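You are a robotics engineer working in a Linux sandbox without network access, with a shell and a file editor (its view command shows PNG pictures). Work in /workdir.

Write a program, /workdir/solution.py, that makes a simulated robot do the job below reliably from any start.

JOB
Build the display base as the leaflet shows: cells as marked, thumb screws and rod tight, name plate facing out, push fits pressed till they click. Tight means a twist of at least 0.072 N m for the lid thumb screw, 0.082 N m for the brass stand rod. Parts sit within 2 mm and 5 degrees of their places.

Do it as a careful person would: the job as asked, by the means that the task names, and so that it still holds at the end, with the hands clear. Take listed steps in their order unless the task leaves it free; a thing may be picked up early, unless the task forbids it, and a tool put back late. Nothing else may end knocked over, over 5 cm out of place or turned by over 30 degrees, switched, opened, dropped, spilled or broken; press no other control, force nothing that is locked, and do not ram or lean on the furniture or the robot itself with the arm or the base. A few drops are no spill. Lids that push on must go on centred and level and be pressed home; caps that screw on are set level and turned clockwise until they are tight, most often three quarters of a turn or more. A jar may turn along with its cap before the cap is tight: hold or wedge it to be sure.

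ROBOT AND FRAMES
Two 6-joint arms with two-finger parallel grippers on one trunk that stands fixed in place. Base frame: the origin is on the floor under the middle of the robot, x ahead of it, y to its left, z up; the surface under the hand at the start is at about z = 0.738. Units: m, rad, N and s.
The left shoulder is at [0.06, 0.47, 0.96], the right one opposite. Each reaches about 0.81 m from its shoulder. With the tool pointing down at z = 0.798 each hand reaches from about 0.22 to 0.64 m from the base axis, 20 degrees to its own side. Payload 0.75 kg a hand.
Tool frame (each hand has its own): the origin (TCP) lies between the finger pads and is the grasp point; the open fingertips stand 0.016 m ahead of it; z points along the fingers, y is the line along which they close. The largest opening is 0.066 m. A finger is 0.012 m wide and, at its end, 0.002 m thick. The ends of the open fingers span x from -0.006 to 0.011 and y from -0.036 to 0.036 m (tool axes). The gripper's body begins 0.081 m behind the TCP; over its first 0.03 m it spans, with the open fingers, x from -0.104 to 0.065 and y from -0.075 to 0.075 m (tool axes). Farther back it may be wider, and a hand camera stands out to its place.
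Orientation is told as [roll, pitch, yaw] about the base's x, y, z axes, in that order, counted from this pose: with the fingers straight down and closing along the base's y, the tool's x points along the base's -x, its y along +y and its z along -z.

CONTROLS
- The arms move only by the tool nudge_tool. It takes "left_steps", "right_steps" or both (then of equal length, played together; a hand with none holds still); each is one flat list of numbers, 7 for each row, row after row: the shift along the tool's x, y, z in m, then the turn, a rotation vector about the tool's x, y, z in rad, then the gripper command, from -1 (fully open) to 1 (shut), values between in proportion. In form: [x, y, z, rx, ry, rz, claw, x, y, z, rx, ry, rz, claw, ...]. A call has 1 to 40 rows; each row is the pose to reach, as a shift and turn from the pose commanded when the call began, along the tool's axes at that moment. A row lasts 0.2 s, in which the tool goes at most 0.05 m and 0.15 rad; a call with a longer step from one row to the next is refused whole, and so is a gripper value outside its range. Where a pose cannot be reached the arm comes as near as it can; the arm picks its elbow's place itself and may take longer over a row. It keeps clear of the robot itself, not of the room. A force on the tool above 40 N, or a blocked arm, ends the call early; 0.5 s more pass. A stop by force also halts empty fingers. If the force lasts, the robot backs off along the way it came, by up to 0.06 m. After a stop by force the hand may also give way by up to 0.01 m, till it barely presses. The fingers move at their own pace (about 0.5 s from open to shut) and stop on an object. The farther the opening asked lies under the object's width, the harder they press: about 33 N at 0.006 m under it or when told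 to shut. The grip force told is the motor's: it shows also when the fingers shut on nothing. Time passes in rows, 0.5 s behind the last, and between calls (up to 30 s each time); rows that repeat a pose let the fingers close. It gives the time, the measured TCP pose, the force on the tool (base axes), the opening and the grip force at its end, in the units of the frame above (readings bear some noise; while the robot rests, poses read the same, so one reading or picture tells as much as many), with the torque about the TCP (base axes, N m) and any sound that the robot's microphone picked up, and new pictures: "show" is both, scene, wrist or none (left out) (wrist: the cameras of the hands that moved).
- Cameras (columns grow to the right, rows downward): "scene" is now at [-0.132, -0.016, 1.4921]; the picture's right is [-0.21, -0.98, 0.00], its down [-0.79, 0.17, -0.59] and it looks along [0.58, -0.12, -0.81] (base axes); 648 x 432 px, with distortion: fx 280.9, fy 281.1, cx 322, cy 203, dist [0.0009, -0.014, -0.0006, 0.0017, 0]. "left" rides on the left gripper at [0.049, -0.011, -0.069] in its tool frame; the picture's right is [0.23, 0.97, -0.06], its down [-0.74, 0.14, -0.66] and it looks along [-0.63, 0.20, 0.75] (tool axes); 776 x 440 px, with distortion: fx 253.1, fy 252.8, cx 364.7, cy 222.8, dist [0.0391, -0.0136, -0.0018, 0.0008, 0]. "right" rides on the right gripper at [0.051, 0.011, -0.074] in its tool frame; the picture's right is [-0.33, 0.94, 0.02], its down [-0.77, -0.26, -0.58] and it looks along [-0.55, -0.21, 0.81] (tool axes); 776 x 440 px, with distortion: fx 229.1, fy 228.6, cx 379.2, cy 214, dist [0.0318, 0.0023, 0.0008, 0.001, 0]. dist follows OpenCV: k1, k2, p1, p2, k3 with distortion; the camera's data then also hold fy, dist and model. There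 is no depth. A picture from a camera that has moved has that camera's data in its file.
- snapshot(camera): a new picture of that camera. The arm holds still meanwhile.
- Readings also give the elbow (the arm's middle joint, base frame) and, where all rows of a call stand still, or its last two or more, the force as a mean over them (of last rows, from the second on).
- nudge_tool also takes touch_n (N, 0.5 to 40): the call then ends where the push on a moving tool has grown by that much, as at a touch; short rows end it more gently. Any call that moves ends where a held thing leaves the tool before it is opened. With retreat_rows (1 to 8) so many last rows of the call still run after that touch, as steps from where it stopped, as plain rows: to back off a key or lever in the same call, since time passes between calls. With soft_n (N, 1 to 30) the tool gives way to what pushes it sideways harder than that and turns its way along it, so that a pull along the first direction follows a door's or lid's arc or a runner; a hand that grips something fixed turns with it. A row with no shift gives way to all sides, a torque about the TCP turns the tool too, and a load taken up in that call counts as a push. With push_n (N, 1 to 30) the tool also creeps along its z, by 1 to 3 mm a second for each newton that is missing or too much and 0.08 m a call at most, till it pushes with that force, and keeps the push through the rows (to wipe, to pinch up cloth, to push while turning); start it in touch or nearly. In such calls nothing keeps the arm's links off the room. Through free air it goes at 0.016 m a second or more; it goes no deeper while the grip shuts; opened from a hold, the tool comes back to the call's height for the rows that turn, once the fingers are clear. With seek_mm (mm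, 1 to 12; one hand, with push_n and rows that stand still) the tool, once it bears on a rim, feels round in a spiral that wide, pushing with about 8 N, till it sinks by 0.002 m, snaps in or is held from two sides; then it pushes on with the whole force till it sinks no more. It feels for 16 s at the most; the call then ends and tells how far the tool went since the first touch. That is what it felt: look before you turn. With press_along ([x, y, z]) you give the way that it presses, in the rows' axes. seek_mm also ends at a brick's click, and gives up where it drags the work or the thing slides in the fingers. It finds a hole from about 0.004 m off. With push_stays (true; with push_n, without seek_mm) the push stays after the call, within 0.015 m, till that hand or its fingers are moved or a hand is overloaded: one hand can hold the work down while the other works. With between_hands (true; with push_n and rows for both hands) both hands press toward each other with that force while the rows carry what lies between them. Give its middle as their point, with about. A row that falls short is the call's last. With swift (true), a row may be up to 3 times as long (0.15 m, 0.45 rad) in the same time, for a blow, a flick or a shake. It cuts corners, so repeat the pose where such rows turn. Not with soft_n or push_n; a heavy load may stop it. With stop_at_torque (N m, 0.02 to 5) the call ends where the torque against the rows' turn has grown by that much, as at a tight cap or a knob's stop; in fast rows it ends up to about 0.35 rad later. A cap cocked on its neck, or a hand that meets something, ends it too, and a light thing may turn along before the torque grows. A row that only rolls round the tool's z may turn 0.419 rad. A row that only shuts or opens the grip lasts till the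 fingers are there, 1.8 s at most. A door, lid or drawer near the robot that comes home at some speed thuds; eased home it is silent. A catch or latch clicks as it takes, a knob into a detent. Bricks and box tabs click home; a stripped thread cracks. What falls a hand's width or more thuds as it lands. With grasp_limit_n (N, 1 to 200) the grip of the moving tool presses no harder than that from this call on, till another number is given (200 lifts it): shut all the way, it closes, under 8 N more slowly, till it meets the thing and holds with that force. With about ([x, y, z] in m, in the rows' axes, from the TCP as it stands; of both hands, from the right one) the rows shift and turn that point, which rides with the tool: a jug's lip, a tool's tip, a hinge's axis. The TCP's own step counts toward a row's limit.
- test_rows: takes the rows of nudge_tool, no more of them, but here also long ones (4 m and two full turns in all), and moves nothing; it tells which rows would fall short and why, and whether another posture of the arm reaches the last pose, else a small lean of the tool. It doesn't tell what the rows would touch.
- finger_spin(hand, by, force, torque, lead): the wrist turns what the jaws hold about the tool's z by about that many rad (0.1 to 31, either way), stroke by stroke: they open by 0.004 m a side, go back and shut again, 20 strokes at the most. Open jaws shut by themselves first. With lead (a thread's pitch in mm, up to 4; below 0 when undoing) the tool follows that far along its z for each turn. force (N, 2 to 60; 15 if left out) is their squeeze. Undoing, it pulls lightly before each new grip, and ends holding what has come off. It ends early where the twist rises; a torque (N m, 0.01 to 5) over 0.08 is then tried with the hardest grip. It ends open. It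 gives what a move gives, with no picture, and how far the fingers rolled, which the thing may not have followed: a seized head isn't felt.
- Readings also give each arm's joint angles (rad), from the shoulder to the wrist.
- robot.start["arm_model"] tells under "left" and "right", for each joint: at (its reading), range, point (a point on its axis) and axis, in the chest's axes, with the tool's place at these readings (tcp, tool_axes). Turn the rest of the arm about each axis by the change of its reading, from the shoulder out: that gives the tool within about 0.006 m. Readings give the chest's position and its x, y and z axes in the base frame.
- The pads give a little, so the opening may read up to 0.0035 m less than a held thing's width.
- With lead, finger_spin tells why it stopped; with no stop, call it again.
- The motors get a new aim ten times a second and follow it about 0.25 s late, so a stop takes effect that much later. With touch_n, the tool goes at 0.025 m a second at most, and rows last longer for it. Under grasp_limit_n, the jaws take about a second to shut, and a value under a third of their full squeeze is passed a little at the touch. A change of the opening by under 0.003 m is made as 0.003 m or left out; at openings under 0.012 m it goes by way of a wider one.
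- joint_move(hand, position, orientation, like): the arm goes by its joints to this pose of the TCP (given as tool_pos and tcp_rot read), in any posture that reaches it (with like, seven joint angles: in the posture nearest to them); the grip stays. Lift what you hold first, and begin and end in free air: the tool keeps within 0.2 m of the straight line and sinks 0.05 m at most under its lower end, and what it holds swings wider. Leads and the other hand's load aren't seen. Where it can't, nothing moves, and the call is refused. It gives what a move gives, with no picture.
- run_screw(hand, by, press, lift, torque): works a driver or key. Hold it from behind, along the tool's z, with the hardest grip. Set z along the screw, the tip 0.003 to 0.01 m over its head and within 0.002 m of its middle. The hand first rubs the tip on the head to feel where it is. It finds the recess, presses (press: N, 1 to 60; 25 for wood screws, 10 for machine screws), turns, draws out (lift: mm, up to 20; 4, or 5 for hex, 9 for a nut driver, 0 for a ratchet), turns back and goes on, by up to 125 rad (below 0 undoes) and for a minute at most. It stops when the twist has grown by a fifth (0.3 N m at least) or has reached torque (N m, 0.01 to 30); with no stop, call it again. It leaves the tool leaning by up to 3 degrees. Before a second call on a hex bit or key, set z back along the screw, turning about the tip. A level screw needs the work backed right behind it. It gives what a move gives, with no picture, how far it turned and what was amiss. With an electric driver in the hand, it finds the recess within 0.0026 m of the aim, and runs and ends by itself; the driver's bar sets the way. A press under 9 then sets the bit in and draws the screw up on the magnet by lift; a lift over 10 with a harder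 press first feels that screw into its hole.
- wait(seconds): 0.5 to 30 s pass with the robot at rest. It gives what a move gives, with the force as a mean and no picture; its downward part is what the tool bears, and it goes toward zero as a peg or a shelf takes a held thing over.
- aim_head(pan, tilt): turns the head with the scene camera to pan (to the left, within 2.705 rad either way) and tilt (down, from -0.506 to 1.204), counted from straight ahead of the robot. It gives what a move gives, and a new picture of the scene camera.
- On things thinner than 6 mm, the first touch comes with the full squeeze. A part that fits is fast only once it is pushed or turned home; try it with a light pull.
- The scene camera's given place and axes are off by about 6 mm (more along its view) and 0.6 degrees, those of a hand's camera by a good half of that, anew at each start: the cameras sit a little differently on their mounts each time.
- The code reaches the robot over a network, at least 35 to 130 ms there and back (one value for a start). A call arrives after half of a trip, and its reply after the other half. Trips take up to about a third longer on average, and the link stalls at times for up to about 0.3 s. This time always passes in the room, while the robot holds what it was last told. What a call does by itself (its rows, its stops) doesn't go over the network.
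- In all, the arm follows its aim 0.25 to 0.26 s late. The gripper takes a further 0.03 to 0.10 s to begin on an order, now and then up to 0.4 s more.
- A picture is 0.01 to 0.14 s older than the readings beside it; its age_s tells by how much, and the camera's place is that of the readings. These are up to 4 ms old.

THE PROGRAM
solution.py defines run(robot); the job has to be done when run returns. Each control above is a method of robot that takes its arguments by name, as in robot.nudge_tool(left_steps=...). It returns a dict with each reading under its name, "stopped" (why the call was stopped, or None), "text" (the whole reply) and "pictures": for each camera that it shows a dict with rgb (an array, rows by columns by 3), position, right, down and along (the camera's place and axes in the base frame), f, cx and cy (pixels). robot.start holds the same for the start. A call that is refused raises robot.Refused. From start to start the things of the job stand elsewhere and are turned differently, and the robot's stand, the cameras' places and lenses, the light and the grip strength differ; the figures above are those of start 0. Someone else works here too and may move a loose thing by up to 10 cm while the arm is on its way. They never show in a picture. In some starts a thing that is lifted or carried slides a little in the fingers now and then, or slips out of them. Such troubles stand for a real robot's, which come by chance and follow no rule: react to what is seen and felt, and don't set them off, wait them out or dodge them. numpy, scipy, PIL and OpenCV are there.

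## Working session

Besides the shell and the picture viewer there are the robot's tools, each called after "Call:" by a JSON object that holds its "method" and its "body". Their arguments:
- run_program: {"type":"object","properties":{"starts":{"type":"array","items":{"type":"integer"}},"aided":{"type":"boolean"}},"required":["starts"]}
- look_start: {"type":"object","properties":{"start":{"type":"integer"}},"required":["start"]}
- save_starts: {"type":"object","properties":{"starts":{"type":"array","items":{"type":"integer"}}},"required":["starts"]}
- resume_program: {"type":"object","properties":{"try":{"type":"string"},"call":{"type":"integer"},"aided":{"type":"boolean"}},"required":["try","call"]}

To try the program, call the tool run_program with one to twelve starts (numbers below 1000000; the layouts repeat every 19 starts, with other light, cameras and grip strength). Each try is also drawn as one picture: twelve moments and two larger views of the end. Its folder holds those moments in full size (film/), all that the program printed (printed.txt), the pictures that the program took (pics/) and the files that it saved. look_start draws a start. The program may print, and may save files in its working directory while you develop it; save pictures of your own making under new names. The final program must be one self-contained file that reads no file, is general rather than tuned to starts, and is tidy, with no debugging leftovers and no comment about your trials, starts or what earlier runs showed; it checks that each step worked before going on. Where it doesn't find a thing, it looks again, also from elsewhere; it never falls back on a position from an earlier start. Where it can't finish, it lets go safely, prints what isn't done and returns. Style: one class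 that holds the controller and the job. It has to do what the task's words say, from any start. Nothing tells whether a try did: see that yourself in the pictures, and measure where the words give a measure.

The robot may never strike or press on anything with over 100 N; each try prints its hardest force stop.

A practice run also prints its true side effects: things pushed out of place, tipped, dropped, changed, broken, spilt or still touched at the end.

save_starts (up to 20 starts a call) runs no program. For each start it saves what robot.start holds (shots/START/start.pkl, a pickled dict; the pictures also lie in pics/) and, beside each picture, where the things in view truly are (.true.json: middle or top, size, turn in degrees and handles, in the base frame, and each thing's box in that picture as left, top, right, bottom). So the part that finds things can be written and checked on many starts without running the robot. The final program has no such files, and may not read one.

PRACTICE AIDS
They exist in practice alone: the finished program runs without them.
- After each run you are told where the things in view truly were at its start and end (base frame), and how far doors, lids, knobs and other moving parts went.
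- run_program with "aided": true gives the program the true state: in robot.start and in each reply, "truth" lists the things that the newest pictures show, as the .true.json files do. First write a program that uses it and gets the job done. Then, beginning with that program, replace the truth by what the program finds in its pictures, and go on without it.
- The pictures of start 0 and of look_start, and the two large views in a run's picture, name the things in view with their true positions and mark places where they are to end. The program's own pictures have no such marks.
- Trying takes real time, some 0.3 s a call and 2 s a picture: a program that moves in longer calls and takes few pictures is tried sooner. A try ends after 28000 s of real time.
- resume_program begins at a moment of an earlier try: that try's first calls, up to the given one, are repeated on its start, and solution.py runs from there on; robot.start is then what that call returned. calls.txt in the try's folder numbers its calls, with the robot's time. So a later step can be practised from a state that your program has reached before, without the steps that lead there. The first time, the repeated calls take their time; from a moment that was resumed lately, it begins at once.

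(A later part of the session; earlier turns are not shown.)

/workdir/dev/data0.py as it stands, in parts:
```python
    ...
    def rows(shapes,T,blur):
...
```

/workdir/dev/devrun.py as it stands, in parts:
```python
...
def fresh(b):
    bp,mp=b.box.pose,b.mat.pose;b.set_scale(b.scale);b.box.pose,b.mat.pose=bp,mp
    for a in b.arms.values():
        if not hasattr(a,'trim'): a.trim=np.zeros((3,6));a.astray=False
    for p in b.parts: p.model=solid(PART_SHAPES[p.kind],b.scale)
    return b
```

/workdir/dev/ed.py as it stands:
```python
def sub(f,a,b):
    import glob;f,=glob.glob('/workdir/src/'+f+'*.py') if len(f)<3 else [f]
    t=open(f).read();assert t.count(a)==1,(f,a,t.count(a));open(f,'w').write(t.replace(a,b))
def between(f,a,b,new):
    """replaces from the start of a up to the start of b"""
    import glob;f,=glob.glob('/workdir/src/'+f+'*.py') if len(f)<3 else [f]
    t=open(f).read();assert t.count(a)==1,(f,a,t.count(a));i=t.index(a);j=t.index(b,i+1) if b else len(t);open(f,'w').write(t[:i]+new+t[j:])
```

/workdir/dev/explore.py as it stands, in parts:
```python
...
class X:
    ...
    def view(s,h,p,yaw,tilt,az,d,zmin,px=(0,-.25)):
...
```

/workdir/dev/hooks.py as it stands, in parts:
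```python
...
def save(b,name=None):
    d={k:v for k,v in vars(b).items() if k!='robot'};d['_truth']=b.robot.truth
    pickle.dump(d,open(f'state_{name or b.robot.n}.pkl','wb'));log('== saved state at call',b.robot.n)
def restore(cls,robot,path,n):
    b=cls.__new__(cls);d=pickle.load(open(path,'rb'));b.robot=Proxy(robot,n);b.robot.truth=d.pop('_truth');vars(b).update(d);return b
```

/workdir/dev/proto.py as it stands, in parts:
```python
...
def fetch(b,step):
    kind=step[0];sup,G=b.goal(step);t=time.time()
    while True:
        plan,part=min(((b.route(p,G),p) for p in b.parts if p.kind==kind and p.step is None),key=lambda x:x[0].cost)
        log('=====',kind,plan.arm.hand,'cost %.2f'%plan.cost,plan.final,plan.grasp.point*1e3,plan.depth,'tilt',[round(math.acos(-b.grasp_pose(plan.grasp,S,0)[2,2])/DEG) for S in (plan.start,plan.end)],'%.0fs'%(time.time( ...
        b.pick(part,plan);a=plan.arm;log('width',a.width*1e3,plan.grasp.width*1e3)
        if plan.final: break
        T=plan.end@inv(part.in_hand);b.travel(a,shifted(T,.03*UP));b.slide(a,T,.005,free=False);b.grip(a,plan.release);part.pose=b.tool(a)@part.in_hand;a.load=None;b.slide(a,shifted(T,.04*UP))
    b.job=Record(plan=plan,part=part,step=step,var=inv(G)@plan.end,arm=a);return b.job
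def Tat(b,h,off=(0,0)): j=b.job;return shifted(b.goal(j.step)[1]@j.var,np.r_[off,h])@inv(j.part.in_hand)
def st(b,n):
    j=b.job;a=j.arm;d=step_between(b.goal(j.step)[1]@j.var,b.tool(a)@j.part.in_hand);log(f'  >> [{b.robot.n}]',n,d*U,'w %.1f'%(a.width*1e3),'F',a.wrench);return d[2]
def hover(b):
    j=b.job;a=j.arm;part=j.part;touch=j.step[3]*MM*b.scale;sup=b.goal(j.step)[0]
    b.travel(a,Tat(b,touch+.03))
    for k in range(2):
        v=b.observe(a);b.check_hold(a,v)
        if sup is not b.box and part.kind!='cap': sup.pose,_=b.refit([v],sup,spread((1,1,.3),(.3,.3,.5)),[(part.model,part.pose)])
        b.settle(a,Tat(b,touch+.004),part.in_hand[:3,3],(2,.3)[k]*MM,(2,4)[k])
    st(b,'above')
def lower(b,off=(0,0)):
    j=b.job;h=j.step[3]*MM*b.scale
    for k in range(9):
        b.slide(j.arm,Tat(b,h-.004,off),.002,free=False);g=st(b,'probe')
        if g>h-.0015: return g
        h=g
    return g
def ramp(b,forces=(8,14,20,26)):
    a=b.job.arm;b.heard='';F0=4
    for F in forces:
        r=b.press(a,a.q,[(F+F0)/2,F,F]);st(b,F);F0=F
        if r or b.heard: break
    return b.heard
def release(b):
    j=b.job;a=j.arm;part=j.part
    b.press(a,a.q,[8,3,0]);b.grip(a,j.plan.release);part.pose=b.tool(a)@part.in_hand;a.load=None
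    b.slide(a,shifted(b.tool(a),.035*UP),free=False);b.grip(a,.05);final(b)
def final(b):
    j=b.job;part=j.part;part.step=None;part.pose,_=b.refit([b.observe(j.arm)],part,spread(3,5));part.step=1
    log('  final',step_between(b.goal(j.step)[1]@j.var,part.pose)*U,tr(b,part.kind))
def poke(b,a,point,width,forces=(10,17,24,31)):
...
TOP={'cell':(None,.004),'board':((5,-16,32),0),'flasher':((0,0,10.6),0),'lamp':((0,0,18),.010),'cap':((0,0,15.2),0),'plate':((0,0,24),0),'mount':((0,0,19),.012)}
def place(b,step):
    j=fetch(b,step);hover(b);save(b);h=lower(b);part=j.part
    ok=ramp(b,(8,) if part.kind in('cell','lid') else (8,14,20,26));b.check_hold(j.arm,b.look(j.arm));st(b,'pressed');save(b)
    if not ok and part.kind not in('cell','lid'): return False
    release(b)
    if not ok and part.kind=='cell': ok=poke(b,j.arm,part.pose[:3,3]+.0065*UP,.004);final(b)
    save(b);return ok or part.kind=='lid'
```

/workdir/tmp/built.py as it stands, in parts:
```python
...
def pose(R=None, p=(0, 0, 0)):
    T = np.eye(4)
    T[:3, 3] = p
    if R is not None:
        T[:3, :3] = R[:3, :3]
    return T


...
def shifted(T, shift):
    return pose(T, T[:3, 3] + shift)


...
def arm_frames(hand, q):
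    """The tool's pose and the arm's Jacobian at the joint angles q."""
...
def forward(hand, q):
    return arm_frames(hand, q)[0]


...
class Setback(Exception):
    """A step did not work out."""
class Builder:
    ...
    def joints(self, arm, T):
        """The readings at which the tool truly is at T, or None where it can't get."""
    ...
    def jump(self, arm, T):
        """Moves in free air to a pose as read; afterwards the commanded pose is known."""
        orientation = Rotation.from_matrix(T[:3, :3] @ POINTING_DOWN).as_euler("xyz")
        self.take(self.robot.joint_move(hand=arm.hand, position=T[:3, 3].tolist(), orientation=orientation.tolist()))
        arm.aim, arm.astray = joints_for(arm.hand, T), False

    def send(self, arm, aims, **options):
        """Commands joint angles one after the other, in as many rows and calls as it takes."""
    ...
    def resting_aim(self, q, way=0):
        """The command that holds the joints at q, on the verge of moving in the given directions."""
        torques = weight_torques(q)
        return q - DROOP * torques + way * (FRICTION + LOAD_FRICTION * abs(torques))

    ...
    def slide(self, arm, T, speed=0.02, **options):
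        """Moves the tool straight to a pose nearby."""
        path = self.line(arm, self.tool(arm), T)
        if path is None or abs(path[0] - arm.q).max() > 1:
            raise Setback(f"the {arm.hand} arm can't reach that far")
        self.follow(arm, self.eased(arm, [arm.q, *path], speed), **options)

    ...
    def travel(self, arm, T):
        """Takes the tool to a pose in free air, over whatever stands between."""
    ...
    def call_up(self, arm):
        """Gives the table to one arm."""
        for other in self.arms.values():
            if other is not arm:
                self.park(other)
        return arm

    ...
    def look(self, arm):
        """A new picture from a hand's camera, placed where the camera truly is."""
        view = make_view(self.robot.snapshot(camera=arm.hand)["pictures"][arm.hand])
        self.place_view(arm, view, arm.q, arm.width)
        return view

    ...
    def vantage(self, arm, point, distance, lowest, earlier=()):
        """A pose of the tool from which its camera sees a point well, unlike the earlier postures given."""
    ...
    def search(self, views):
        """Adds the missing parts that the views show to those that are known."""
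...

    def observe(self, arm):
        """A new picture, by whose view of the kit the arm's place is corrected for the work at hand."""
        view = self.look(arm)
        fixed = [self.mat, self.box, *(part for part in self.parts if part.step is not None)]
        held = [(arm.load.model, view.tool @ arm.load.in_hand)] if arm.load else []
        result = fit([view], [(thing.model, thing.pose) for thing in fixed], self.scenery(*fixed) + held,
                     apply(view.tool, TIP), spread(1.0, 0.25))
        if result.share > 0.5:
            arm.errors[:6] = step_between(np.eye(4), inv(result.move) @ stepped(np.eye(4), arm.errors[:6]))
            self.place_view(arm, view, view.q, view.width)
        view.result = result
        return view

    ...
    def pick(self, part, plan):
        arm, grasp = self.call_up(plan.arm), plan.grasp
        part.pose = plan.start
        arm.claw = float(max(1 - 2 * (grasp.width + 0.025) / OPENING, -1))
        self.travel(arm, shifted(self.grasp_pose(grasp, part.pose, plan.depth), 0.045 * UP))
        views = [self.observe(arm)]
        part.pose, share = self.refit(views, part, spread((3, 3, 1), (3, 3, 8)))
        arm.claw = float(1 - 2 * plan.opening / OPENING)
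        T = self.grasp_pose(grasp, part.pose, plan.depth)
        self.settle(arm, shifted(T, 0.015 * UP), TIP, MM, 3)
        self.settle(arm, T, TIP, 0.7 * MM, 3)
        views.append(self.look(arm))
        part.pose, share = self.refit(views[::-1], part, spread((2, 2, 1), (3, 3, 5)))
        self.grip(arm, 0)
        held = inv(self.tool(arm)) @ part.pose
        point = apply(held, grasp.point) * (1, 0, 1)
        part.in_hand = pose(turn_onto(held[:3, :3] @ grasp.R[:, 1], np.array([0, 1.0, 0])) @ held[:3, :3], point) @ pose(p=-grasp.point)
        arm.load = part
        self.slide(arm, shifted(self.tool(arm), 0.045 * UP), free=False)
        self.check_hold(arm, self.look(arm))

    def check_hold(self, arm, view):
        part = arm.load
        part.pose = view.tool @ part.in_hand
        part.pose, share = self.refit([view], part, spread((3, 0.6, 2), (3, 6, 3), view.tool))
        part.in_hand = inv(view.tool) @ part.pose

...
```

```bash
cd /workdir && cut -c1-170 runs/015_start0/log.txt | sed 's/  */ /g;s/0\. /0 /g;s/\[ /[/g'
```

```text
 [38] follow l 31 to [-658. -213.5 283.2] miss [-1.1 0 0.2 -0.1 0.1 0.2] F [3.6 1.2 1.3]
 [39] follow r 23 to [44.8 -11.2 110.3] miss [-0.2 1.8 0.3 0.1 0 -0.1] F [-4.3 -3.4 1. ]
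 [40] follow r 6 to [44.2 -13.2 80.9] miss [-0.8 -0.2 0.9 0.2 0.1 0.1] F [0.9 -0.1 2.3]
hold aim [1.8 18.1 3.3 3.5 1.5 -3.2] q [-0 -0.3 1.2 -0 -0.9 -0 ] j [0 0 0 0 0 0 0] F [0.6 0.8 2.1]
hold aim [1.8 18.1 3.3 3.5 1.5 -3.2] q [-0 -0.3 1.2 -0 -0.9 -0 ] j [0 0 0 0 0 0 0] F [0.3 0.7 1.4]
hold aim [1.8 18.1 3.3 3.5 1.5 -3.2] q [-0 -0.3 1.2 -0 -0.9 -0 ] j [0 0 0 0 0 0 0] F [1.1 0.5 3. ]
mid aim [0 0 0 0 0 0.] q [-0.5 -0.6 -5.7 0.9 4.2 -0.8] j [0 0 0 -7 0 7 0] F [1.3 1.7 0.2]
mid aim [0 0 0 0 0 0.] q [-1. 0.5 -2. 1. 1.5 -1.3] j [0 0 0 -4 0 2 0] F [-2.6 -2.7 -1.1]
mid aim [0 0 0 0 0 0.] q [-1. 0.5 -2. 1. 1.5 -1.3] j [0 0 0 -4 0 2 0] F [-1.9 -2.6 -1.5]
sh aim [0 10 0 0 0 0.] q [-0.3 -1. 1.2 0.6 -7.2 -0.5] j [0 0 0 -2 0 -3 0] F [1.8 2.4 1.3]
sh aim [0 -10 0 0 0 0.] q [-0.4 0.3 -0.9 0.8 -2.4 -0.7] j [0 0 0 -2 0 -2 0] F [5.6 4.7 -2.2]
sh aim [0 10 0 0 0 0.] q [-0.2 0.6 2. 0.1 -0.7 -0.2] j [0 0 0 1 0 0 0] F [-4.6 -2.9 0.1]
sh aim [0 -10 0 0 0 0.] q [-0.3 0.9 -6.3 0.1 7.4 -0.3] j [0 0 0 -7 0 7 0] F [-2.2 -1.4 -1.4]
sh aim [0 10 0 0 0 0.] q [-0.6 0.2 -3.5 0.7 -1.7 -0.9] j [0 0 0 -4 0 -2 0] F [1.1 1.3 1.3]
sh aim [0 -10 0 0 0 0.] q [-0.5 -0.6 -3.2 0.7 -1.3 -0.7] j [0 0 0 -6 0 2 0] F [4.9 3.2 -1.3]
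mid aim [0 0 0 0 0 0.] q [-0.6 -0.1 -4.1 0.8 1.1 -0.9] j [0 0 0 -6 0 2 0] F [-2.6 -1.6 -0.6]
mid20 aim [0 0 0 0 0 0.] q [-0.6 -0.1 -4.1 0.8 1.1 -0.9] j [0 0 0 -6 0 2 0] F [-2.3 -1.6 -1.4]
j5 aim [0 0 0 0 2. 0.] q [-0.6 -0.1 -4.1 0.8 1.1 -0.9] j [0 0 0 -6 0 2 0] F [3.2 3. -0.6]
j5 aim [0 0 0 0 4. 0.] q [-0.6 -0.1 -4.1 0.8 1.1 -0.9] j [0 0 0 -6 0 2 0] F [2.3 2.4 -0.6]
j5 aim [0 0 0 0 6. 0.] q [-0.7 -0.3 5.6 0.3 -1.3 -0.7] j [0 0 0 3 0 0 0] F [0.7 -0.6 -1.3]
j5 aim [0 0 0 0 8. 0.] q [-0.7 -0.3 5.6 0.3 -1.3 -0.7] j [0 0 0 3 0 0 0] F [2.4 0.8 -0.7]
j5 aim [0 0 0 0 10 0.] q [-0.7 -0.3 5.6 0.3 -1.3 -0.7] j [0 0 0 3 0 0 0] F [1.4 1.8 -0.9]
j5 aim [0 0 0 0 12. 0.] q [0.1 0.7 3. -0.4 5.3 0.3] j [0 0 0 3 0 5 0] F [1.2 0.8 -1.1]
j5 aim [0 0 0 0 14. 0.] q [0.1 0.7 3. -0.4 5.3 0.3] j [0 0 0 3 0 5 0] F [1.4 0.5 -1.2]
j5 aim [0 0 0 0 12. 0.] q [0.1 0.7 3. -0.4 5.3 0.3] j [0 0 0 3 0 5 0] F [1.1 0.9 -0.3]
j5 aim [0 0 0 0 10 0.] q [0.1 0.1 4.2 -0.3 5.7 0.3] j [0 0 0 3 0 7 0] F [-1.5 0 -1.1]
j5 aim [0 0 0 0 8. 0.] q [-0.1 0.9 -1.2 -0.4 9.4 0.1] j [0 0 0 -2 0 11 0] F [-3.4 -2.9 -1. ]
j5 aim [0 0 0 0 6. 0.] q [-0.1 0.9 -1.2 -0.4 9.4 0.1] j [0 0 0 -2 0 11 0] F [-4.1 -2.2 -0.6]
j5 aim [0 0 0 0 4. 0.] q [0.3 0.4 -1. -0.9 2.7 0.6] j [0 0 0 -2 0 4 0] F [2.7 2.8 -0.5]
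j5 aim [0 0 0 0 2. 0.] q [0.3 0.4 -1. -0.9 2.7 0.6] j [0 0 0 -2 0 4 0] F [-2.3 -2.2 -0.2]
j5 aim [0 0 0 0 0 0.] q [0.3 0.4 -1. -0.9 2.7 0.6] j [0 0 0 -2 0 4 0] F [-2.1 -2.4 -1. ]
j5 aim [0 0 0 0 -2. 0.] q [0.3 0.4 -1. -0.9 2.7 0.6] j [0 0 0 -2 0 4 0] F [-3.1 -2.8 -0.9]
j5 aim [0 0 0 0 -4. 0.] q [-0.3 0.5 -1. 0.7 -4.6 -0.5] j [0 0 0 -2 0 -3 0] F [4.3 4. -0.3]
j5 aim [0 0 0 0 -6. 0.] q [-0.3 0.5 -1. 0.7 -4.6 -0.5] j [0 0 0 -2 0 -3 0] F [1. 0.7 -1.5]
j5 aim [0 0 0 0 -8. 0.] q [-0.3 0.5 -1. 0.7 -4.6 -0.5] j [0 0 0 -2 0 -3 0] F [1.2 0.3 -0.7]
j5 aim [0 0 0 0 -10 0.] q [-0.2 0.5 -1.4 0.5 -7.2 -0.4] j [0 0 0 -2 0 -7 0] F [0.3 0.5 0.2]
el aim [0 0 2. 0 0 0.] q [-0.6 0.2 3.1 0.8 -7.3 -0.8] j [0 0 0 1 0 -7 0] F [2. 1.7 -0.9]
el aim [0 0 4. 0 0 0.] q [-0.8 0.5 2.3 1. -2.8 -1.2] j [0 0 0 1 0 -3 0] F [1.6 0.8 -0.6]
el aim [0 0 6. 0 0 0.] q [-0.1 0.4 7.5 -0.8 -3.8 0.2] j [0 0 0 6 0 -3 0] F [4.9 3.2 -0.1]
el aim [0 0 8. 0 0 0.] q [-0.1 0.6 6.7 -0.6 -0.3 0.1] j [0 0 0 6 0 0 0] F [-2.2 -0.7 -1.9]
el aim [0 0 10 0 0 0.] q [-0.1 0.6 6.7 -0.6 -0.3 0.1] j [0 0 0 6 0 0 0] F [2.8 2.1 -0.5]
el aim [0 0 12. 0 0 0.] q [-0.1 0.6 6.7 -0.6 -0.3 0.1] j [0 0 0 6 0 0 0] F [3.1 1.7 0 ]
el aim [0 0 14. 0 0 0.] q [-0.1 0.6 6.7 -0.6 -0.3 0.1] j [0 0 0 6 0 0 0] F [3.1 1.7 -0.8]
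el aim [0 0 16. 0 0 0.] q [-0.3 0.4 10.8 -0.4 -2.1 -0.2] j [0 0 0 10 0 -2 0] F [4. 3.2 0.1]
el aim [0 0 18. 0 0 0.] q [-0.3 0.4 10.8 -0.4 -2.1 -0.2] j [0 0 0 10 0 -2 0] F [4.3 3.6 0.2]
el aim [0 0 16. 0 0 0.] q [-0.3 0.4 10.8 -0.4 -2.1 -0.2] j [0 0 0 10 0 -2 0] F [3.4 2.6 0.1]
el aim [0 0 14. 0 0 0.] q [-0.3 0.4 10.8 -0.4 -2.1 -0.2] j [0 0 0 10 0 -2 0] F [4.3 3.4 0.6]
el aim [0 0 12. 0 0 0.] q [-0.4 1.4 8.9 -0.3 0.7 -0.3] j [0 0 0 10 0 0 0] F [0.1 -0.1 -0.2]
el aim [0 0 10 0 0 0.] q [-0.5 0.8 10 1. 3.1 -0.8] j [0 0 0 10 0 4 0] F [-2.4 -2.1 -1.4]
el aim [0 0 8. 0 0 0.] q [-0.5 0.7 10.3 0.8 1. -0.7] j [0 0 0 10 0 2 0] F [-1.7 -1.9 -0.9]
el aim [0 0 6. 0 0 0.] q [-0.6 -0.4 9.8 0.6 -0.4 -0.7] j [0 0 0 6 0 2 0] F [-2.4 -2.3 -2. ]
el aim [0 0 4. 0 0 0.] q [-0.6 -0.4 9.8 0.6 -0.4 -0.7] j [0 0 0 6 0 2 0] F [-2.4 -2.6 -1.8]
el aim [0 0 2. 0 0 0.] q [-0.5 -0 8.7 0.6 0.3 -0.7] j [0 0 0 6 0 2 0] F [-2.1 -2. -1. ]
el aim [0 0 0 0 0 0.] q [-0.6 -0.1 2. 0.1 0.1 -1.6] j [0 0 0 0 0 2 0] F [-3.9 -2.6 -0.3]
el aim [0 0 -2. 0 0 0.] q [-0.1 -0.4 -2.4 -0 2.8 -1.1] j [0 0 0 -6 0 5 0] F [-4.8 -2.9 -2.2]
el aim [0 0 -4. 0 0 0.] q [-0.2 -0.1 -3.1 0.8 0.1 -0.5] j [0 0 0 -6 0 2 0] F [0.9 0.9 -0.8]
el aim [0 0 -6. 0 0 0.] q [-0.2 -0.1 -3.1 0.8 0.1 -0.5] j [0 0 0 -6 0 2 0] F [-1.2 -1.4 -1.3]
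el aim [0 0 -8. 0 0 0.] q [-0.2 -0.1 -3.1 0.8 0.1 -0.5] j [0 0 0 -6 0 2 0] F [-0.5 -1.2 -1. ]
el aim [0 0 -10 0 0 0.] q [-0.7 -0.8 -7.4 0.6 1.2 -0.9] j [0 0 0 -11 0 4 0] F [-1.1 0.4 -1. ]
el aim [0 0 -12. 0 0 0.] q [-0.7 -0.8 -7.4 0.6 1.2 -0.9] j [0 0 0 -11 0 4 0] F [-0.1 -0.7 -0.2]
```

```bash
cd /workdir && cat > solution.py <<'E'
import sys; sys.path.insert(0,'/workdir/dev')
from proto import *
def run(robot):
    np.set_printoptions(precision=1)
    t=time.time();b=fresh(restore(Dev,robot,'/workdir/runs/013_start0/state_37.pkl',37))
    a=b.call_up(b.arms['right']);T=pose(rz(.5)@POINTING_DOWN,(.045,-.013,.08));b.travel(a,shifted(T,.03*UP));b.slide(a,T);q0=a.q;E=np.eye(6)*MM
    J=lambda:np.array(b.robot.last['right_joint angles']);j0=J();mid=b.resting_aim(q0)
    s=arm_frames('right',q0)[1][2];s=s/(s@s)*MM
    def rd(): return '%d,%d,%d/%d'%(*np.round((J()-j0)*1e3)[[1,3,5]],round(a.wrench[:2].sum()*.7))
    for name,w,n in (('z1.5',1.5*s,8),('waist',2.5*E[0],8),('jump',0,0)):
      for j,xs in ((4,[0,2,4,6,8,10,8,6,4,2,0,-2,-4]),(2,[0,3,6,9,12,9,6,3,0,-3,-6,-9])):
        out=[]
        for x in xs:
            aim=mid+E[j]*x
            if n: b.send(a,[aim+w*(-1)**k for k in range(n)]+[aim]*2)
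            else: b.jump(a,forward('right',aim))
            out.append(f'{x}:{rd()}')
        log(name,j,' '.join(out))
    print('calls',b.robot.n,'time',time.time()-t,b.robot.wall)
E
```

```text
(no output)
```

Call:
{"method": "resume_program", "body": {"try": "007_start0", "call": 37}}

```text
start 0: the program ran to its end; ended at 258 s after 78 calls; force stops 0; side effects: none; picture: runs/016_start0/film.png
truly, at the start (base frame, m): base lid middle [0.566, -0.283, 0.755], turned 95.0 degrees; name plate middle [0.368, -0.329, 0.758], turned 82.0 degrees; battery cell middle [0.412, 0.286, 0.753], turned 133.0 degrees; battery cell middle [0.491, 0.169, 0.753], turned -112.0 degrees; battery cell middle [0.453, 0.076, 0.754], turned -96.0 degrees; dimmer board middle [0.397, 0.209, 0.77], turned 6.0 degrees; flasher module middle [0.321, 0.22, 0.752], turned -106.0 degrees; lid thumb screw middle [0.426, -0.347, 0.754], turned 75.0 degrees; lid thumb screw middle [0.388, -0.277, 0.754], turned 176.0 degrees; dimmer cap middle [0.36, -0.229, 0.754], turned 39.0 degrees; uplight lamp middle [0.389, -0.205, 0.757], turned 86.0 degrees; uplight lamp middle [0.344, 0.143, 0.757], turned -126.0 degrees; brass stand rod middle [0.516, 0.249, 0.814], turned 124.0 degrees; hull mount middle [0.584, 0.249, 0.76], turned -144.0 degrees; display base box middle [0.488, -0.09, 0.763], turned -86.0 degrees; display base board middle [0.469, -0.091, 0.755], turned -86.0 degrees
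truly, at the end (base frame, m): base lid middle [0.566, -0.283, 0.755], turned 95.0 degrees; name plate middle [0.368, -0.329, 0.758], turned 82.0 degrees; battery cell middle [0.412, 0.286, 0.753], turned 133.0 degrees; battery cell middle [0.491, 0.169, 0.753], turned -112.0 degrees; battery cell middle [0.453, 0.076, 0.754], turned -96.0 degrees; dimmer board middle [0.397, 0.209, 0.77], turned 6.0 degrees; flasher module middle [0.321, 0.22, 0.752], turned -106.0 degrees; lid thumb screw middle [0.426, -0.347, 0.754], turned 75.0 degrees; dimmer cap middle [0.36, -0.229, 0.754], turned 39.0 degrees; uplight lamp middle [0.389, -0.205, 0.757], turned 86.0 degrees; uplight lamp middle [0.344, 0.143, 0.757], turned -126.0 degrees; brass stand rod middle [0.516, 0.249, 0.814], turned 124.0 degrees; hull mount middle [0.584, 0.249, 0.76], turned -144.0 degrees; display base box middle [0.488, -0.09, 0.763], turned -86.0 degrees; display base board middle [0.469, -0.091, 0.755], turned -86.0 degrees; display base leaflet middle [0.773, 0.057, 0.871], turned -90.0 degrees
calls 115 time 126.50948405265808 126.13734078407288
```

```bash
cd /workdir && tail -6 runs/016_start0/log.txt
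```

```text
z1.5 4 0:0,-1,-2/2 2:0,4,4/-3 4:0,4,2/-3 6:0,5,-2/1 8:0,5,2/2 10:0,5,5/2 8:0,2,4/3 6:0,2,7/2 4:0,2,0/7 2:0,0,2/2 0:0,0,2/-3 -2:0,4,-5/-1 -4:0,0,-3/2
z1.5 2 0:0,-1,2/1 3:0,0,0/4 6:0,2,-2/4 9:0,11,-3/1 12:0,11,0/-1 9:0,7,4/1 6:0,11,-5/1 3:0,2,2/-2 0:0,4,-7/5 -3:0,0,2/-2 -6:0,-7,2/2 -9:0,-7,-3/2
waist 4 0:0,7,-7/5 2:0,9,-7/0 4:0,-3,7/1 6:0,-3,7/5 8:0,0,5/0 10:0,2,5/-1 8:0,2,5/-1 6:0,-1,9/-3 4:0,-1,7/5 2:0,0,0/1 0:0,0,0/-2 -2:0,-1,-2/6 -4:0,-1,2/-2
waist 2 0:0,-1,2/5 3:0,5,-5/6 6:0,5,0/2 9:0,9,-2/6 12:0,11,-2/2 9:0,7,4/1 6:0,7,-2/2 3:0,5,2/0 0:0,2,2/-1 -3:0,-10,5/-3 -6:0,-8,-2/3 -9:0,-15,7/3
jump 4 0:0,-7,2/5 2:0,-1,0/6 4:0,-1,2/2 6:0,-1,2/2 8:0,2,2/6 10:0,2,5/2 8:0,2,5/1 6:0,2,7/-1 4:0,2,2/6 2:0,2,2/-1 0:0,2,2/0 -2:0,2,0/1 -4:0,2,0/1
jump 2 0:0,2,0/2 3:0,4,0/-2 6:0,4,2/2 9:0,9,-3/7 12:0,9,-2/3 9:0,9,-2/0 6:0,7,-2/4 3:0,7,-2/0 0:0,5,0/-1 -3:0,0,2/-3 -6:0,0,2/-4 -9:0,-8,4/-2
```

```bash
cd /workdir && PYTHONPATH=dev python - <<'E'
from ed import *
sub('n','''    def observe(self, arm):''','''    def look_round(self, arm, points, distance):
        """Pictures of some points, each from another side."""
        views = []
        for point in points:
            T = self.vantage(self.call_up(arm), point, distance, 0.5 * distance, [view.q for view in views])
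            if T is not None:
                arm.claw = -1.0
                self.travel(arm, T)
                views.append(self.observe(arm))
        return views

    def forget(self, part):
        self.parts = [other for other in self.parts if other is not part]

    def observe(self, arm):''')
sub('p','''(3, 3, 8)))
''','''(3, 3, 8)))
        if share < 0.5:
            raise Setback(f"the {part.kind} is not where it was")
''')
f='/workdir/dev/proto.py'
sub(f,"""        b.pick(part,plan);a=plan.arm;log(""","""        try: b.pick(part,plan)
        except Setback as e:
            log('SETBACK',e);b.forget(part);b.search(b.look_round(plan.arm,[part.pose[:3,3]]*3,.22));continue
        a=plan.arm;log(""")
sub(f,"    while True:\n","    for k in range(4):\n")
between(f,"def place(",None,'''def wiggle(b,amp=4,F=5,n=36):
    """spiral by the wrist under a light push"""
    j=b.job;a=j.arm;h=st(b,'before wiggle');q=b.joints(a,Tat(b,h));J=arm_frames(a.hand,q)[1];rows=[]
    for k in range(n):
        r=amp*(k+1)/n;f=np.array([r*math.cos(k*1.05),r*math.sin(k*1.05),-F]);rows.append(b.resting_aim(q)+f@J[:3]/STIFFNESS)
    b.send(a,rows+[b.resting_aim(q)-F*J[2]/STIFFNESS]*2);return st(b,'wiggled')
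def place(b,step,off=(0,0)):
    j=fetch(b,step);hover(b);save(b);return seat(b,off)
def seat(b,off=(0,0)):
    j=b.job;step=j.step;h=lower(b,off);part=j.part;rim=(5 if part.kind=='lid' else step[3])*MM*b.scale
    for amp in (4,7):
        if h>rim-.0025: h=wiggle(b,amp)
    ok=ramp(b,(8,) if part.kind in('cell','lid') else (8,14,20,26,31));b.check_hold(j.arm,b.look(j.arm));st(b,'pressed');save(b)
    if not ok and part.kind not in('cell','lid'): return False
    release(b)
    if not ok and part.kind=='cell': ok=poke(b,j.arm,part.pose[:3,3]+.0065*UP,.004);final(b)
    save(b);return ok or part.kind=='lid'
''')
E
cat > dev/lg.sh <<'E'
#!/bin/bash
# compact view of a run's log
grep -v "${2:-follow\|observe}" /workdir/runs/$1/log.txt | cut -c1-${3:-170} | sed 's/  */ /g;s/\[ /[/g;s/\([0-9]\.[0-9]\)[0-9]\+\([] ]\)/\1\2/g;s/refit \([a-z ]*\) 0\.\([0-9]\)/fit \1 .\2/'
E
chmod +x dev/lg.sh
cat > solution.py <<'E'
import sys; sys.path.insert(0,'/workdir/dev')
from proto import *
def run(robot):
    t=time.time();b=fresh(restore(Dev,robot,'/workdir/runs/014_start0/state_120.pkl',120))
    for k in (4,5,8,9,10,11):
        if not place(b,STEPS[k]): break
    print('calls',b.robot.n,'time',time.time()-t,b.robot.wall)
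E
```

```text
(no output)
```

Call:
{"method": "resume_program", "body": {"try": "014_start0", "call": 120, "aided": true}}

```text
start 0: the program ran to its end; ended at 468 s after 136 calls; force stops 0; side effects: lb lid is still touched; lb lamp1 is still touched; picture: runs/017_start0/film.png
truly, at the start (base frame, m): base lid middle [0.566, -0.283, 0.755], turned 95.0 degrees; name plate middle [0.368, -0.329, 0.758], turned 82.0 degrees; battery cell middle [0.412, 0.286, 0.753], turned 133.0 degrees; battery cell middle [0.491, 0.169, 0.753], turned -112.0 degrees; battery cell middle [0.453, 0.076, 0.754], turned -96.0 degrees; dimmer board middle [0.397, 0.209, 0.77], turned 6.0 degrees; flasher module middle [0.321, 0.22, 0.752], turned -106.0 degrees; lid thumb screw middle [0.426, -0.347, 0.754], turned 75.0 degrees; lid thumb screw middle [0.388, -0.277, 0.754], turned 176.0 degrees; dimmer cap middle [0.36, -0.229, 0.754], turned 39.0 degrees; uplight lamp middle [0.389, -0.205, 0.757], turned 86.0 degrees; uplight lamp middle [0.344, 0.143, 0.757], turned -126.0 degrees; brass stand rod middle [0.516, 0.249, 0.814], turned 124.0 degrees; hull mount middle [0.584, 0.249, 0.76], turned -144.0 degrees; display base box middle [0.488, -0.09, 0.763], turned -86.0 degrees; display base board middle [0.469, -0.091, 0.755], turned -86.0 degrees
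truly, at the end (base frame, m): base lid middle [0.487, -0.099, 0.789], turned -96.0 degrees; name plate middle [0.368, -0.328, 0.758], turned 82.0 degrees; battery cell middle [0.412, 0.286, 0.753], turned 133.0 degrees; battery cell middle [0.492, 0.17, 0.754], turned -112.0 degrees; flasher module middle [0.501, -0.13, 0.773], turned -84.0 degrees; dimmer cap middle [0.361, -0.229, 0.754], turned 39.0 degrees; uplight lamp middle [0.522, -0.052, 0.795], turned 66.0 degrees; uplight lamp middle [0.514, -0.148, 0.803], turned -51.0 degrees; brass stand rod middle [0.516, 0.25, 0.814], turned 124.0 degrees; hull mount middle [0.584, 0.249, 0.76], turned -144.0 degrees; display base box middle [0.484, -0.091, 0.763], turned -90.0 degrees; display base board middle [0.469, -0.091, 0.755], turned -86.0 degrees; display base leaflet middle [0.773, 0.057, 0.871], turned -90.0 degrees
calls 256 time 607.4899411201477 598.5439321994781
```

```bash
cd /workdir; dev/lg.sh 017_start0
```

```text
===== flasher left cost 0.9 False [0. 0. 4.8] 0.0 tilt [1, 0] 0s
 [123] fit flasher .3 [1.3 -5.4 -0.4 -1.2 2.6 3.0] at [-319.2 -152.9 4.9] crop 0 0.0s
SETBACK the flasher is not where it was
===== flasher left cost 0.9 False [0. 0. 4.8] 0.0 tilt [1, 0] 27s
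 [131] refit flasher 1.0 [0.5 -0.6 -0.1 0.6 1. 0.3] at [-345.9 -96.9 4.6] crop 1 0.0s
 [138] fit flasher .9 [-0.0 0.2 0.0 0.1 0.6 0.1] at [-345.9 -96.7 4.7 ] crop 2 0.1s
 [141] fit flasher held .9 [-0.6 -0.0 0.8 -0.0 -1.4 -0.0] at [-344.5 -98.2 49.2] crop 3 0.0s
width 12.7 13.677461578439404
===== flasher right cost 0.1 True [0. 0. 4.8] 0.0 tilt [0, 0] 67s
 [148] fit flasher .8 [-0.7 0.5 0.0 -0.1 -0.2 0.5] at [-106.2 -119.7 5.1] crop 4 0.0s
 [152] fit flasher .8 [-0.0 0.0 -0.0 -0.1 -0.4 -0.0] at [-106.2 -119.7 5.1] crop 5 0.1s
 [155] fit flasher held .9 [-1.2 0.0 0.6 -0.0 -0.6 0.2 ] at [-107.2 -118.6 47.8] crop 6 0.0s
width 12.7 13.677461578439404
 [157] fit flasher held .8 [-0.0 -0.0 0.2 -0.3 2.1 0.3] at [37.2 17.9 58.3] crop 7 0.0s
 [157] fit board .8 [0.0 0.1 0.0 0.0 0.0 0.1 ] at [40.1 0.0 29.0] crop 8 0.1s
 [160] fit flasher held .9 [0.0 0.0 -0.0 -0.2 -2.9 -0.3] at [36.8 17.9 30.5] crop 9 0.0s
 [160] fit board .7 [-0.0 0.0 0.0 -0.0 0.0 0.0] at [40.0 0.0 29.0] crop 10 0.1s
 >> [161] above [-0.1 -0.2 10.8 -0.0 0.1 -0.0] w 12.7 F [-6.7 -6.7 2.4 0.1 -0.0 0.0]
== saved state at call 161
 >> [162] probe [0.1 -0.5 4.8 0.0 -0.1 -0.1] w 12.7 F [-3. -2.4 6.3 -0.0 0.1 0.0]
 >> [162] before wiggle [0.1 -0.5 4.8 0.0 -0.1 -0.1] w 12.7 F [-3. -2.4 6.3 -0.0 0.1 0.0]
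 >> [163] wiggled [0.2 -0.6 4.5 0.0 -0.1 0.1 ] w 12.7 F [1.9 2.4 3.1 -0.0 0.1 -0.0]
 >> [163] before wiggle [0.2 -0.6 4.5 0.0 -0.1 0.1 ] w 12.7 F [1.9 2.4 3.1 -0.0 0.1 -0.0]
 >> [164] wiggled [0.8 -3.9 4. -0.6 -0.4 0.0] w 12.7 F [-1.4 -0.8 7.4 -0.1 0.2 -0.0]
 >> [165] 8 [0.9 -4.0 4. -0.4 -0.3 0.0] w 12.7 F [-1.9 -0.2 3.6 0.1 -0.1 -0.0]
 >> [166] 14 [1.0 -4.0 3.6 -0.3 -0.3 0.0] w 12.7 F [6.3 5.2 13.5 -0.0 0.0 -0.0]
 >> [167] 20 [1.0 -3.9 3.6 -0.3 -0.3 -0.0] w 12.7 F [-2.7 -2.9 17.9 0.1 -0.1 -0.0]
 >> [168] 26 [1.0 -3.9 3.4 -0.2 -0.2 -0.2] w 12.7 F [3.2 2.5 22.9 -0.1 0.0 -0.0]
 [169] TEXT heard: snap
 >> [169] 31 [1.2 -4.1 -0.0 -0.0 -0.1 -0.3] w 12.7 F [6.5 5.2 21.7 -0.0 -0.0 0.0]
 [170] fit flasher held .9 [-0.0 -0.0 0.1 -0.2 0.2 0.1] at [38.0 13.5 21.6] crop 11 0.0s
 >> [170] pressed [1.1 -4.1 -0.2 -0.3 -0.3 -0.4] w 12.7 F [6.5 5.2 21.7 -0.0 -0.0 0.0]
== saved state at call 170
 [175] refit flasher 1.0 [0.5 -0.3 0.0 -0.4 0.6 -0.4] at [38.4 11.9 21.5 ] crop 12 0.0s
 final [1.4 -5.7 -0.3 -0.8 0.4 -0.8] [('flasher module', [0.502, -0.129, 0.7], [0.764, 0.7], -87.0, 1)]
== saved state at call 175
===== lid right cost 0.0 True [0. 0. 11.2] 0.0 tilt [0, 0] 0s
 [177] fit lid .9 [-0.1 0.6 -0.2 0.0 0.0 0.0] at [197.6 66.0 8.3] crop 13 0.1s
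 [181] fit lid .9 [-0.0 0.0 -0.1 0.2 0.0 0.0] at [197.5 66.0 8.1] crop 14 0.2s
 [184] fit lid held .9 [-0.2 0.1 -0.8 -0.0 -0.1 -0.1] at [197.2 65.1 51.7] crop 15 0.1s
width 24.2 25.20560776598119
 [186] fit lid held .8 [-0.1 -0.0 -0. 0.0 0.1 0.0] at [-0.7 1.1 81.8] crop 16 0.1s
 [188] fit lid held .9 [0.0 0.0 -0.0 -0.0 0.0 -0. ] at [0.2 -0.4 55.8] crop 17 0.1s
 >> [192] above [0.2 -0.0 20.4 -0.0 -0.3 0. ] w 24.3 F [-3.9 -3.1 -1.8 0.0 -0.1 0.0]
== saved state at call 192
 >> [193] probe [0.0 0.1 16.8 0.1 -0.0 0.1] w 24.3 F [-3.2 -3.1 4.5 -0.3 0.1 -0.0]
 >> [193] before wiggle [0.0 0.1 16.8 0.1 -0.0 0.1] w 24.3 F [-3.2 -3.1 4.5 -0.3 0.1 -0.0]
 >> [194] wiggled [3.2 -1.3 12.6 -0.3 -0.5 0.5] w 23.8 F [-7.3 -7.5 -2.2 0.1 -0.1 0.1]
 >> [194] before wiggle [3.2 -1.3 12.6 -0.3 -0.5 0.5] w 23.8 F [-7.3 -7.5 -2.2 0.1 -0.1 0.1]
 [195] TEXT heard: pop
 >> [195] wiggled [5.9 0.9 9.2 -0.4 -0.6 -0.2] w 23.5 F [-0.1 -2.2 -1. -0.1 0.0 0. ]
 >> [196] 8 [6.0 0.7 6.9 -0.2 -0.6 -0.0] w 23.5 F [5.1 4.1 6.3 -0.2 0.3 0.0]
 [197] fit lid held .5 [-0.1 -0.0 -0.7 1.2 7.4 8.1] at [5.8 0.7 44.8] crop 18 0.1s
 >> [197] pressed [6.3 1.7 7.8 6.8 -3.2 -8.2] w 23.5 F [5.1 4.1 6.3 -0.2 0.3 0.0]
== saved state at call 197
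 [202] fit lid .8 [-0.7 0.1 -0.8 -3.0 0.3 -2.5] at [4.8 1.9 44.5] crop 19 0.1s
 final [5.3 2.5 7.5 3.8 -3.0 -10.1] [('base lid', [0.49, -0.096, 0.7], [0.774, 0.8], -97.0, 5), ('lid thumb screw', [0.388, -0.283, 0.7], [0.745, 0.7
== saved state at call 202
===== lamp right cost 0.3 True [0. 0. 9.7] 0.0 tilt [15, 16] 0s
 [204] refit lamp 1.0 [-0.9 0.1 0.2 0.3 0.7 0.0] at [107.1 -106.5 9.8] crop 20 0.0s
 [208] refit lamp 1.0 [0.0 -0.2 0.9 0.3 0.4 0.0] at [107.2 -106.7 10.7] crop 21 0.0s
 [211] fit lamp held .9 [0.1 -0.0 -0.4 0.0 0.2 -0.0] at [107.1 -108.0 54.9] crop 22 0.0s
width 16.5 17.585307743707805
 [213] fit lamp held .9 [0.2 -0.0 -0.2 0.0 -0.1 -0. ] at [-42.5 42.9 87.9] crop 23 0.0s
 [213] fit lid .7 [0.0 -0.0 0.0 -0.1 0.0 -0.1] at [4.9 1.9 44.5] crop 24 0.1s
 [215] fit lamp held .9 [0.4 0.0 -0.0 -0.0 1.9 0. ] at [-40.6 40.6 61.7] crop 25 0.0s
 [215] fit lid .7 [0.0 0.0 -0.0 -0.1 0.0 -0. ] at [4.9 1.9 44.5] crop 26 0.1s
 >> [219] above [-0.5 -1.1 10.3 -0.1 0.2 -0.0] w 16.5 F [-2.9 -4. -1.2 0.1 -0.0 0.0]
== saved state at call 219
 >> [220] probe [-0.8 -0.2 6.2 -0.1 0.2 -0.0] w 16.5 F [-7.1 -6.6 1.7 -0.1 0.1 -0.0]
 >> [221] probe [-0.8 -0.1 4.3 0.0 0.3 -0.0] w 16.5 F [-2.7 -3.3 6.5 -0.0 0.1 0.0]
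 >> [222] probe [-1.5 0.2 4.4 0.0 0.3 -0.0] w 16.5 F [-4.2 -3.6 4.8 -0.1 0.1 -0.0]
 >> [223] 8 [-0.4 -0.8 2.3 -0.3 0.2 -0.1] w 16.5 F [-1.4 -1. 4.8 0.0 -0.1 0.0]
 >> [224] 14 [0.1 -1.9 1.8 -0.4 0.1 -0.1] w 16.5 F [6.7 5.8 10.6 -0.0 0.0 0. ]
 [225] TEXT heard: snap
 >> [225] 20 [2.0 -4.3 -1.8 -1.0 -0.3 -0.0] w 16.5 F [4.6 4.4 15.2 0.1 -0.1 0.0]
 [226] fit lamp held .9 [-0.2 0.0 -0.5 -0.6 -1.6 0.1] at [-37.8 37.3 48.9] crop 27 0.0s
 >> [226] pressed [1.6 -4.2 -1.3 -0.4 1.3 0.0] w 16.5 F [4.6 4.4 15.2 0.1 -0.1 0.0]
== saved state at call 226
 [231] refit lamp 1.0 [0.1 -0.1 -0.0 -0.0 0.1 0. ] at [-38.0 36.6 49.6] crop 28 0.0s
 final [1.4 -4.9 -0.5 -0.6 1.5 0.1 ] [('uplight lamp', [0.522, -0.051, 0.7], [0.785, 0.8], 66.0, 3), ('uplight lamp', [0.344, 0.144, 0.7], [0.747, 0.7], 
== saved state at call 231
===== lamp right cost 0.7 True [0. 0. 9.7] 0.0 tilt [29, 25] 0s
 [233] fit lamp .9 [0.0 -0.5 -0.0 0.0 0.4 0.0] at [-241.9 -130.1 10.4] crop 29 0.0s
 [236] fit lamp .9 [-1.1 0.7 -1.4 -0.1 1.2 -0.0] at [-243.0 -129.3 8.9] crop 30 0.0s
 [239] fit lamp held .8 [-0.7 -0.0 -0.4 -0.3 1.0 0.1] at [-242.4 -129.6 51.1] crop 31 0.0s
width 16.5 17.585307743707805
 [241] fit lamp held .9 [-0.1 0.0 -0.3 0.0 -1.7 -0.0] at [60.7 24.1 92.5] crop 32 0.0s
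 [241] fit lid .4 [-0.5 -2.1 0.1 0.0 1.0 1.4] at [4.4 -0.1 44.7] crop 33 0.1s
 [243] refit lamp held 1.0 [0.0 0.0 -0.1 -0.0 -0.0 0.0] at [59.1 21.8 65.8] crop 34 0.0s
 [243] fit lid .4 [-0.1 -0.0 -0.0 0.0 0.1 0.2] at [4.3 -0.2 44.6] crop 35 0.1s
 >> [247] above [-0.2 0.5 10.7 0.3 0.0 -0.1] w 16.5 F [5.6 3. -0.6 0.0 0.1 0.0]
== saved state at call 247
 >> [248] probe [-0.0 0.8 4.7 0.2 -0.0 0.1] w 16.5 F [-9.6 -4. 0.8 0.0 -0.1 -0.0]
 >> [249] probe [0.2 -1.1 0.5 -0.2 -0.0 0.3] w 16.5 F [0.3 0.5 1.8 -0.1 0.0 0.0]
 >> [250] probe [0.3 -0.8 0.4 -0.3 0.2 -0.0] w 16.5 F [2.5 -1. 11.6 -0.1 0.1 0.0]
 >> [251] 8 [0.2 -0.9 0.4 -0.4 0.3 -0.0] w 16.5 F [-3.8 -1.9 8.9 -0.0 -0.0 -0.0]
 >> [252] 14 [0.3 -0.8 0.4 -0.4 0.3 -0.0] w 16.5 F [2.2 1.5 14.4 -0.1 0.1 0.0]
 >> [253] 20 [0.5 -0.8 -1.0 -0.3 0.3 -0.4] w 16.5 F [3.7 0.6 18.4 -0.0 0.2 0.0]
 >> [254] 26 [0.4 -1.7 -8.9 -0.3 -0.1 -0.5] w 15.9 F [4.9 3.6 17.9 0.0 0.1 0.0]
 >> [255] 31 [0.5 -1.4 -9.4 -0.2 -0.1 -1.2] w 15.9 F [3.9 1.6 35.3 -0.2 0.3 0.0]
 [256] fit lamp held .9 [-10.1 -0.0 -1.1 -0.2 2.4 0.1] at [52.4 15.9 49.6] crop 36 0.0s
 >> [256] pressed [-6.1 -6.4 -4.1 0.9 -2.2 -1.3] w 15.9 F [3.9 1.6 35.3 -0.2 0.3 0.0]
== saved state at call 256
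```

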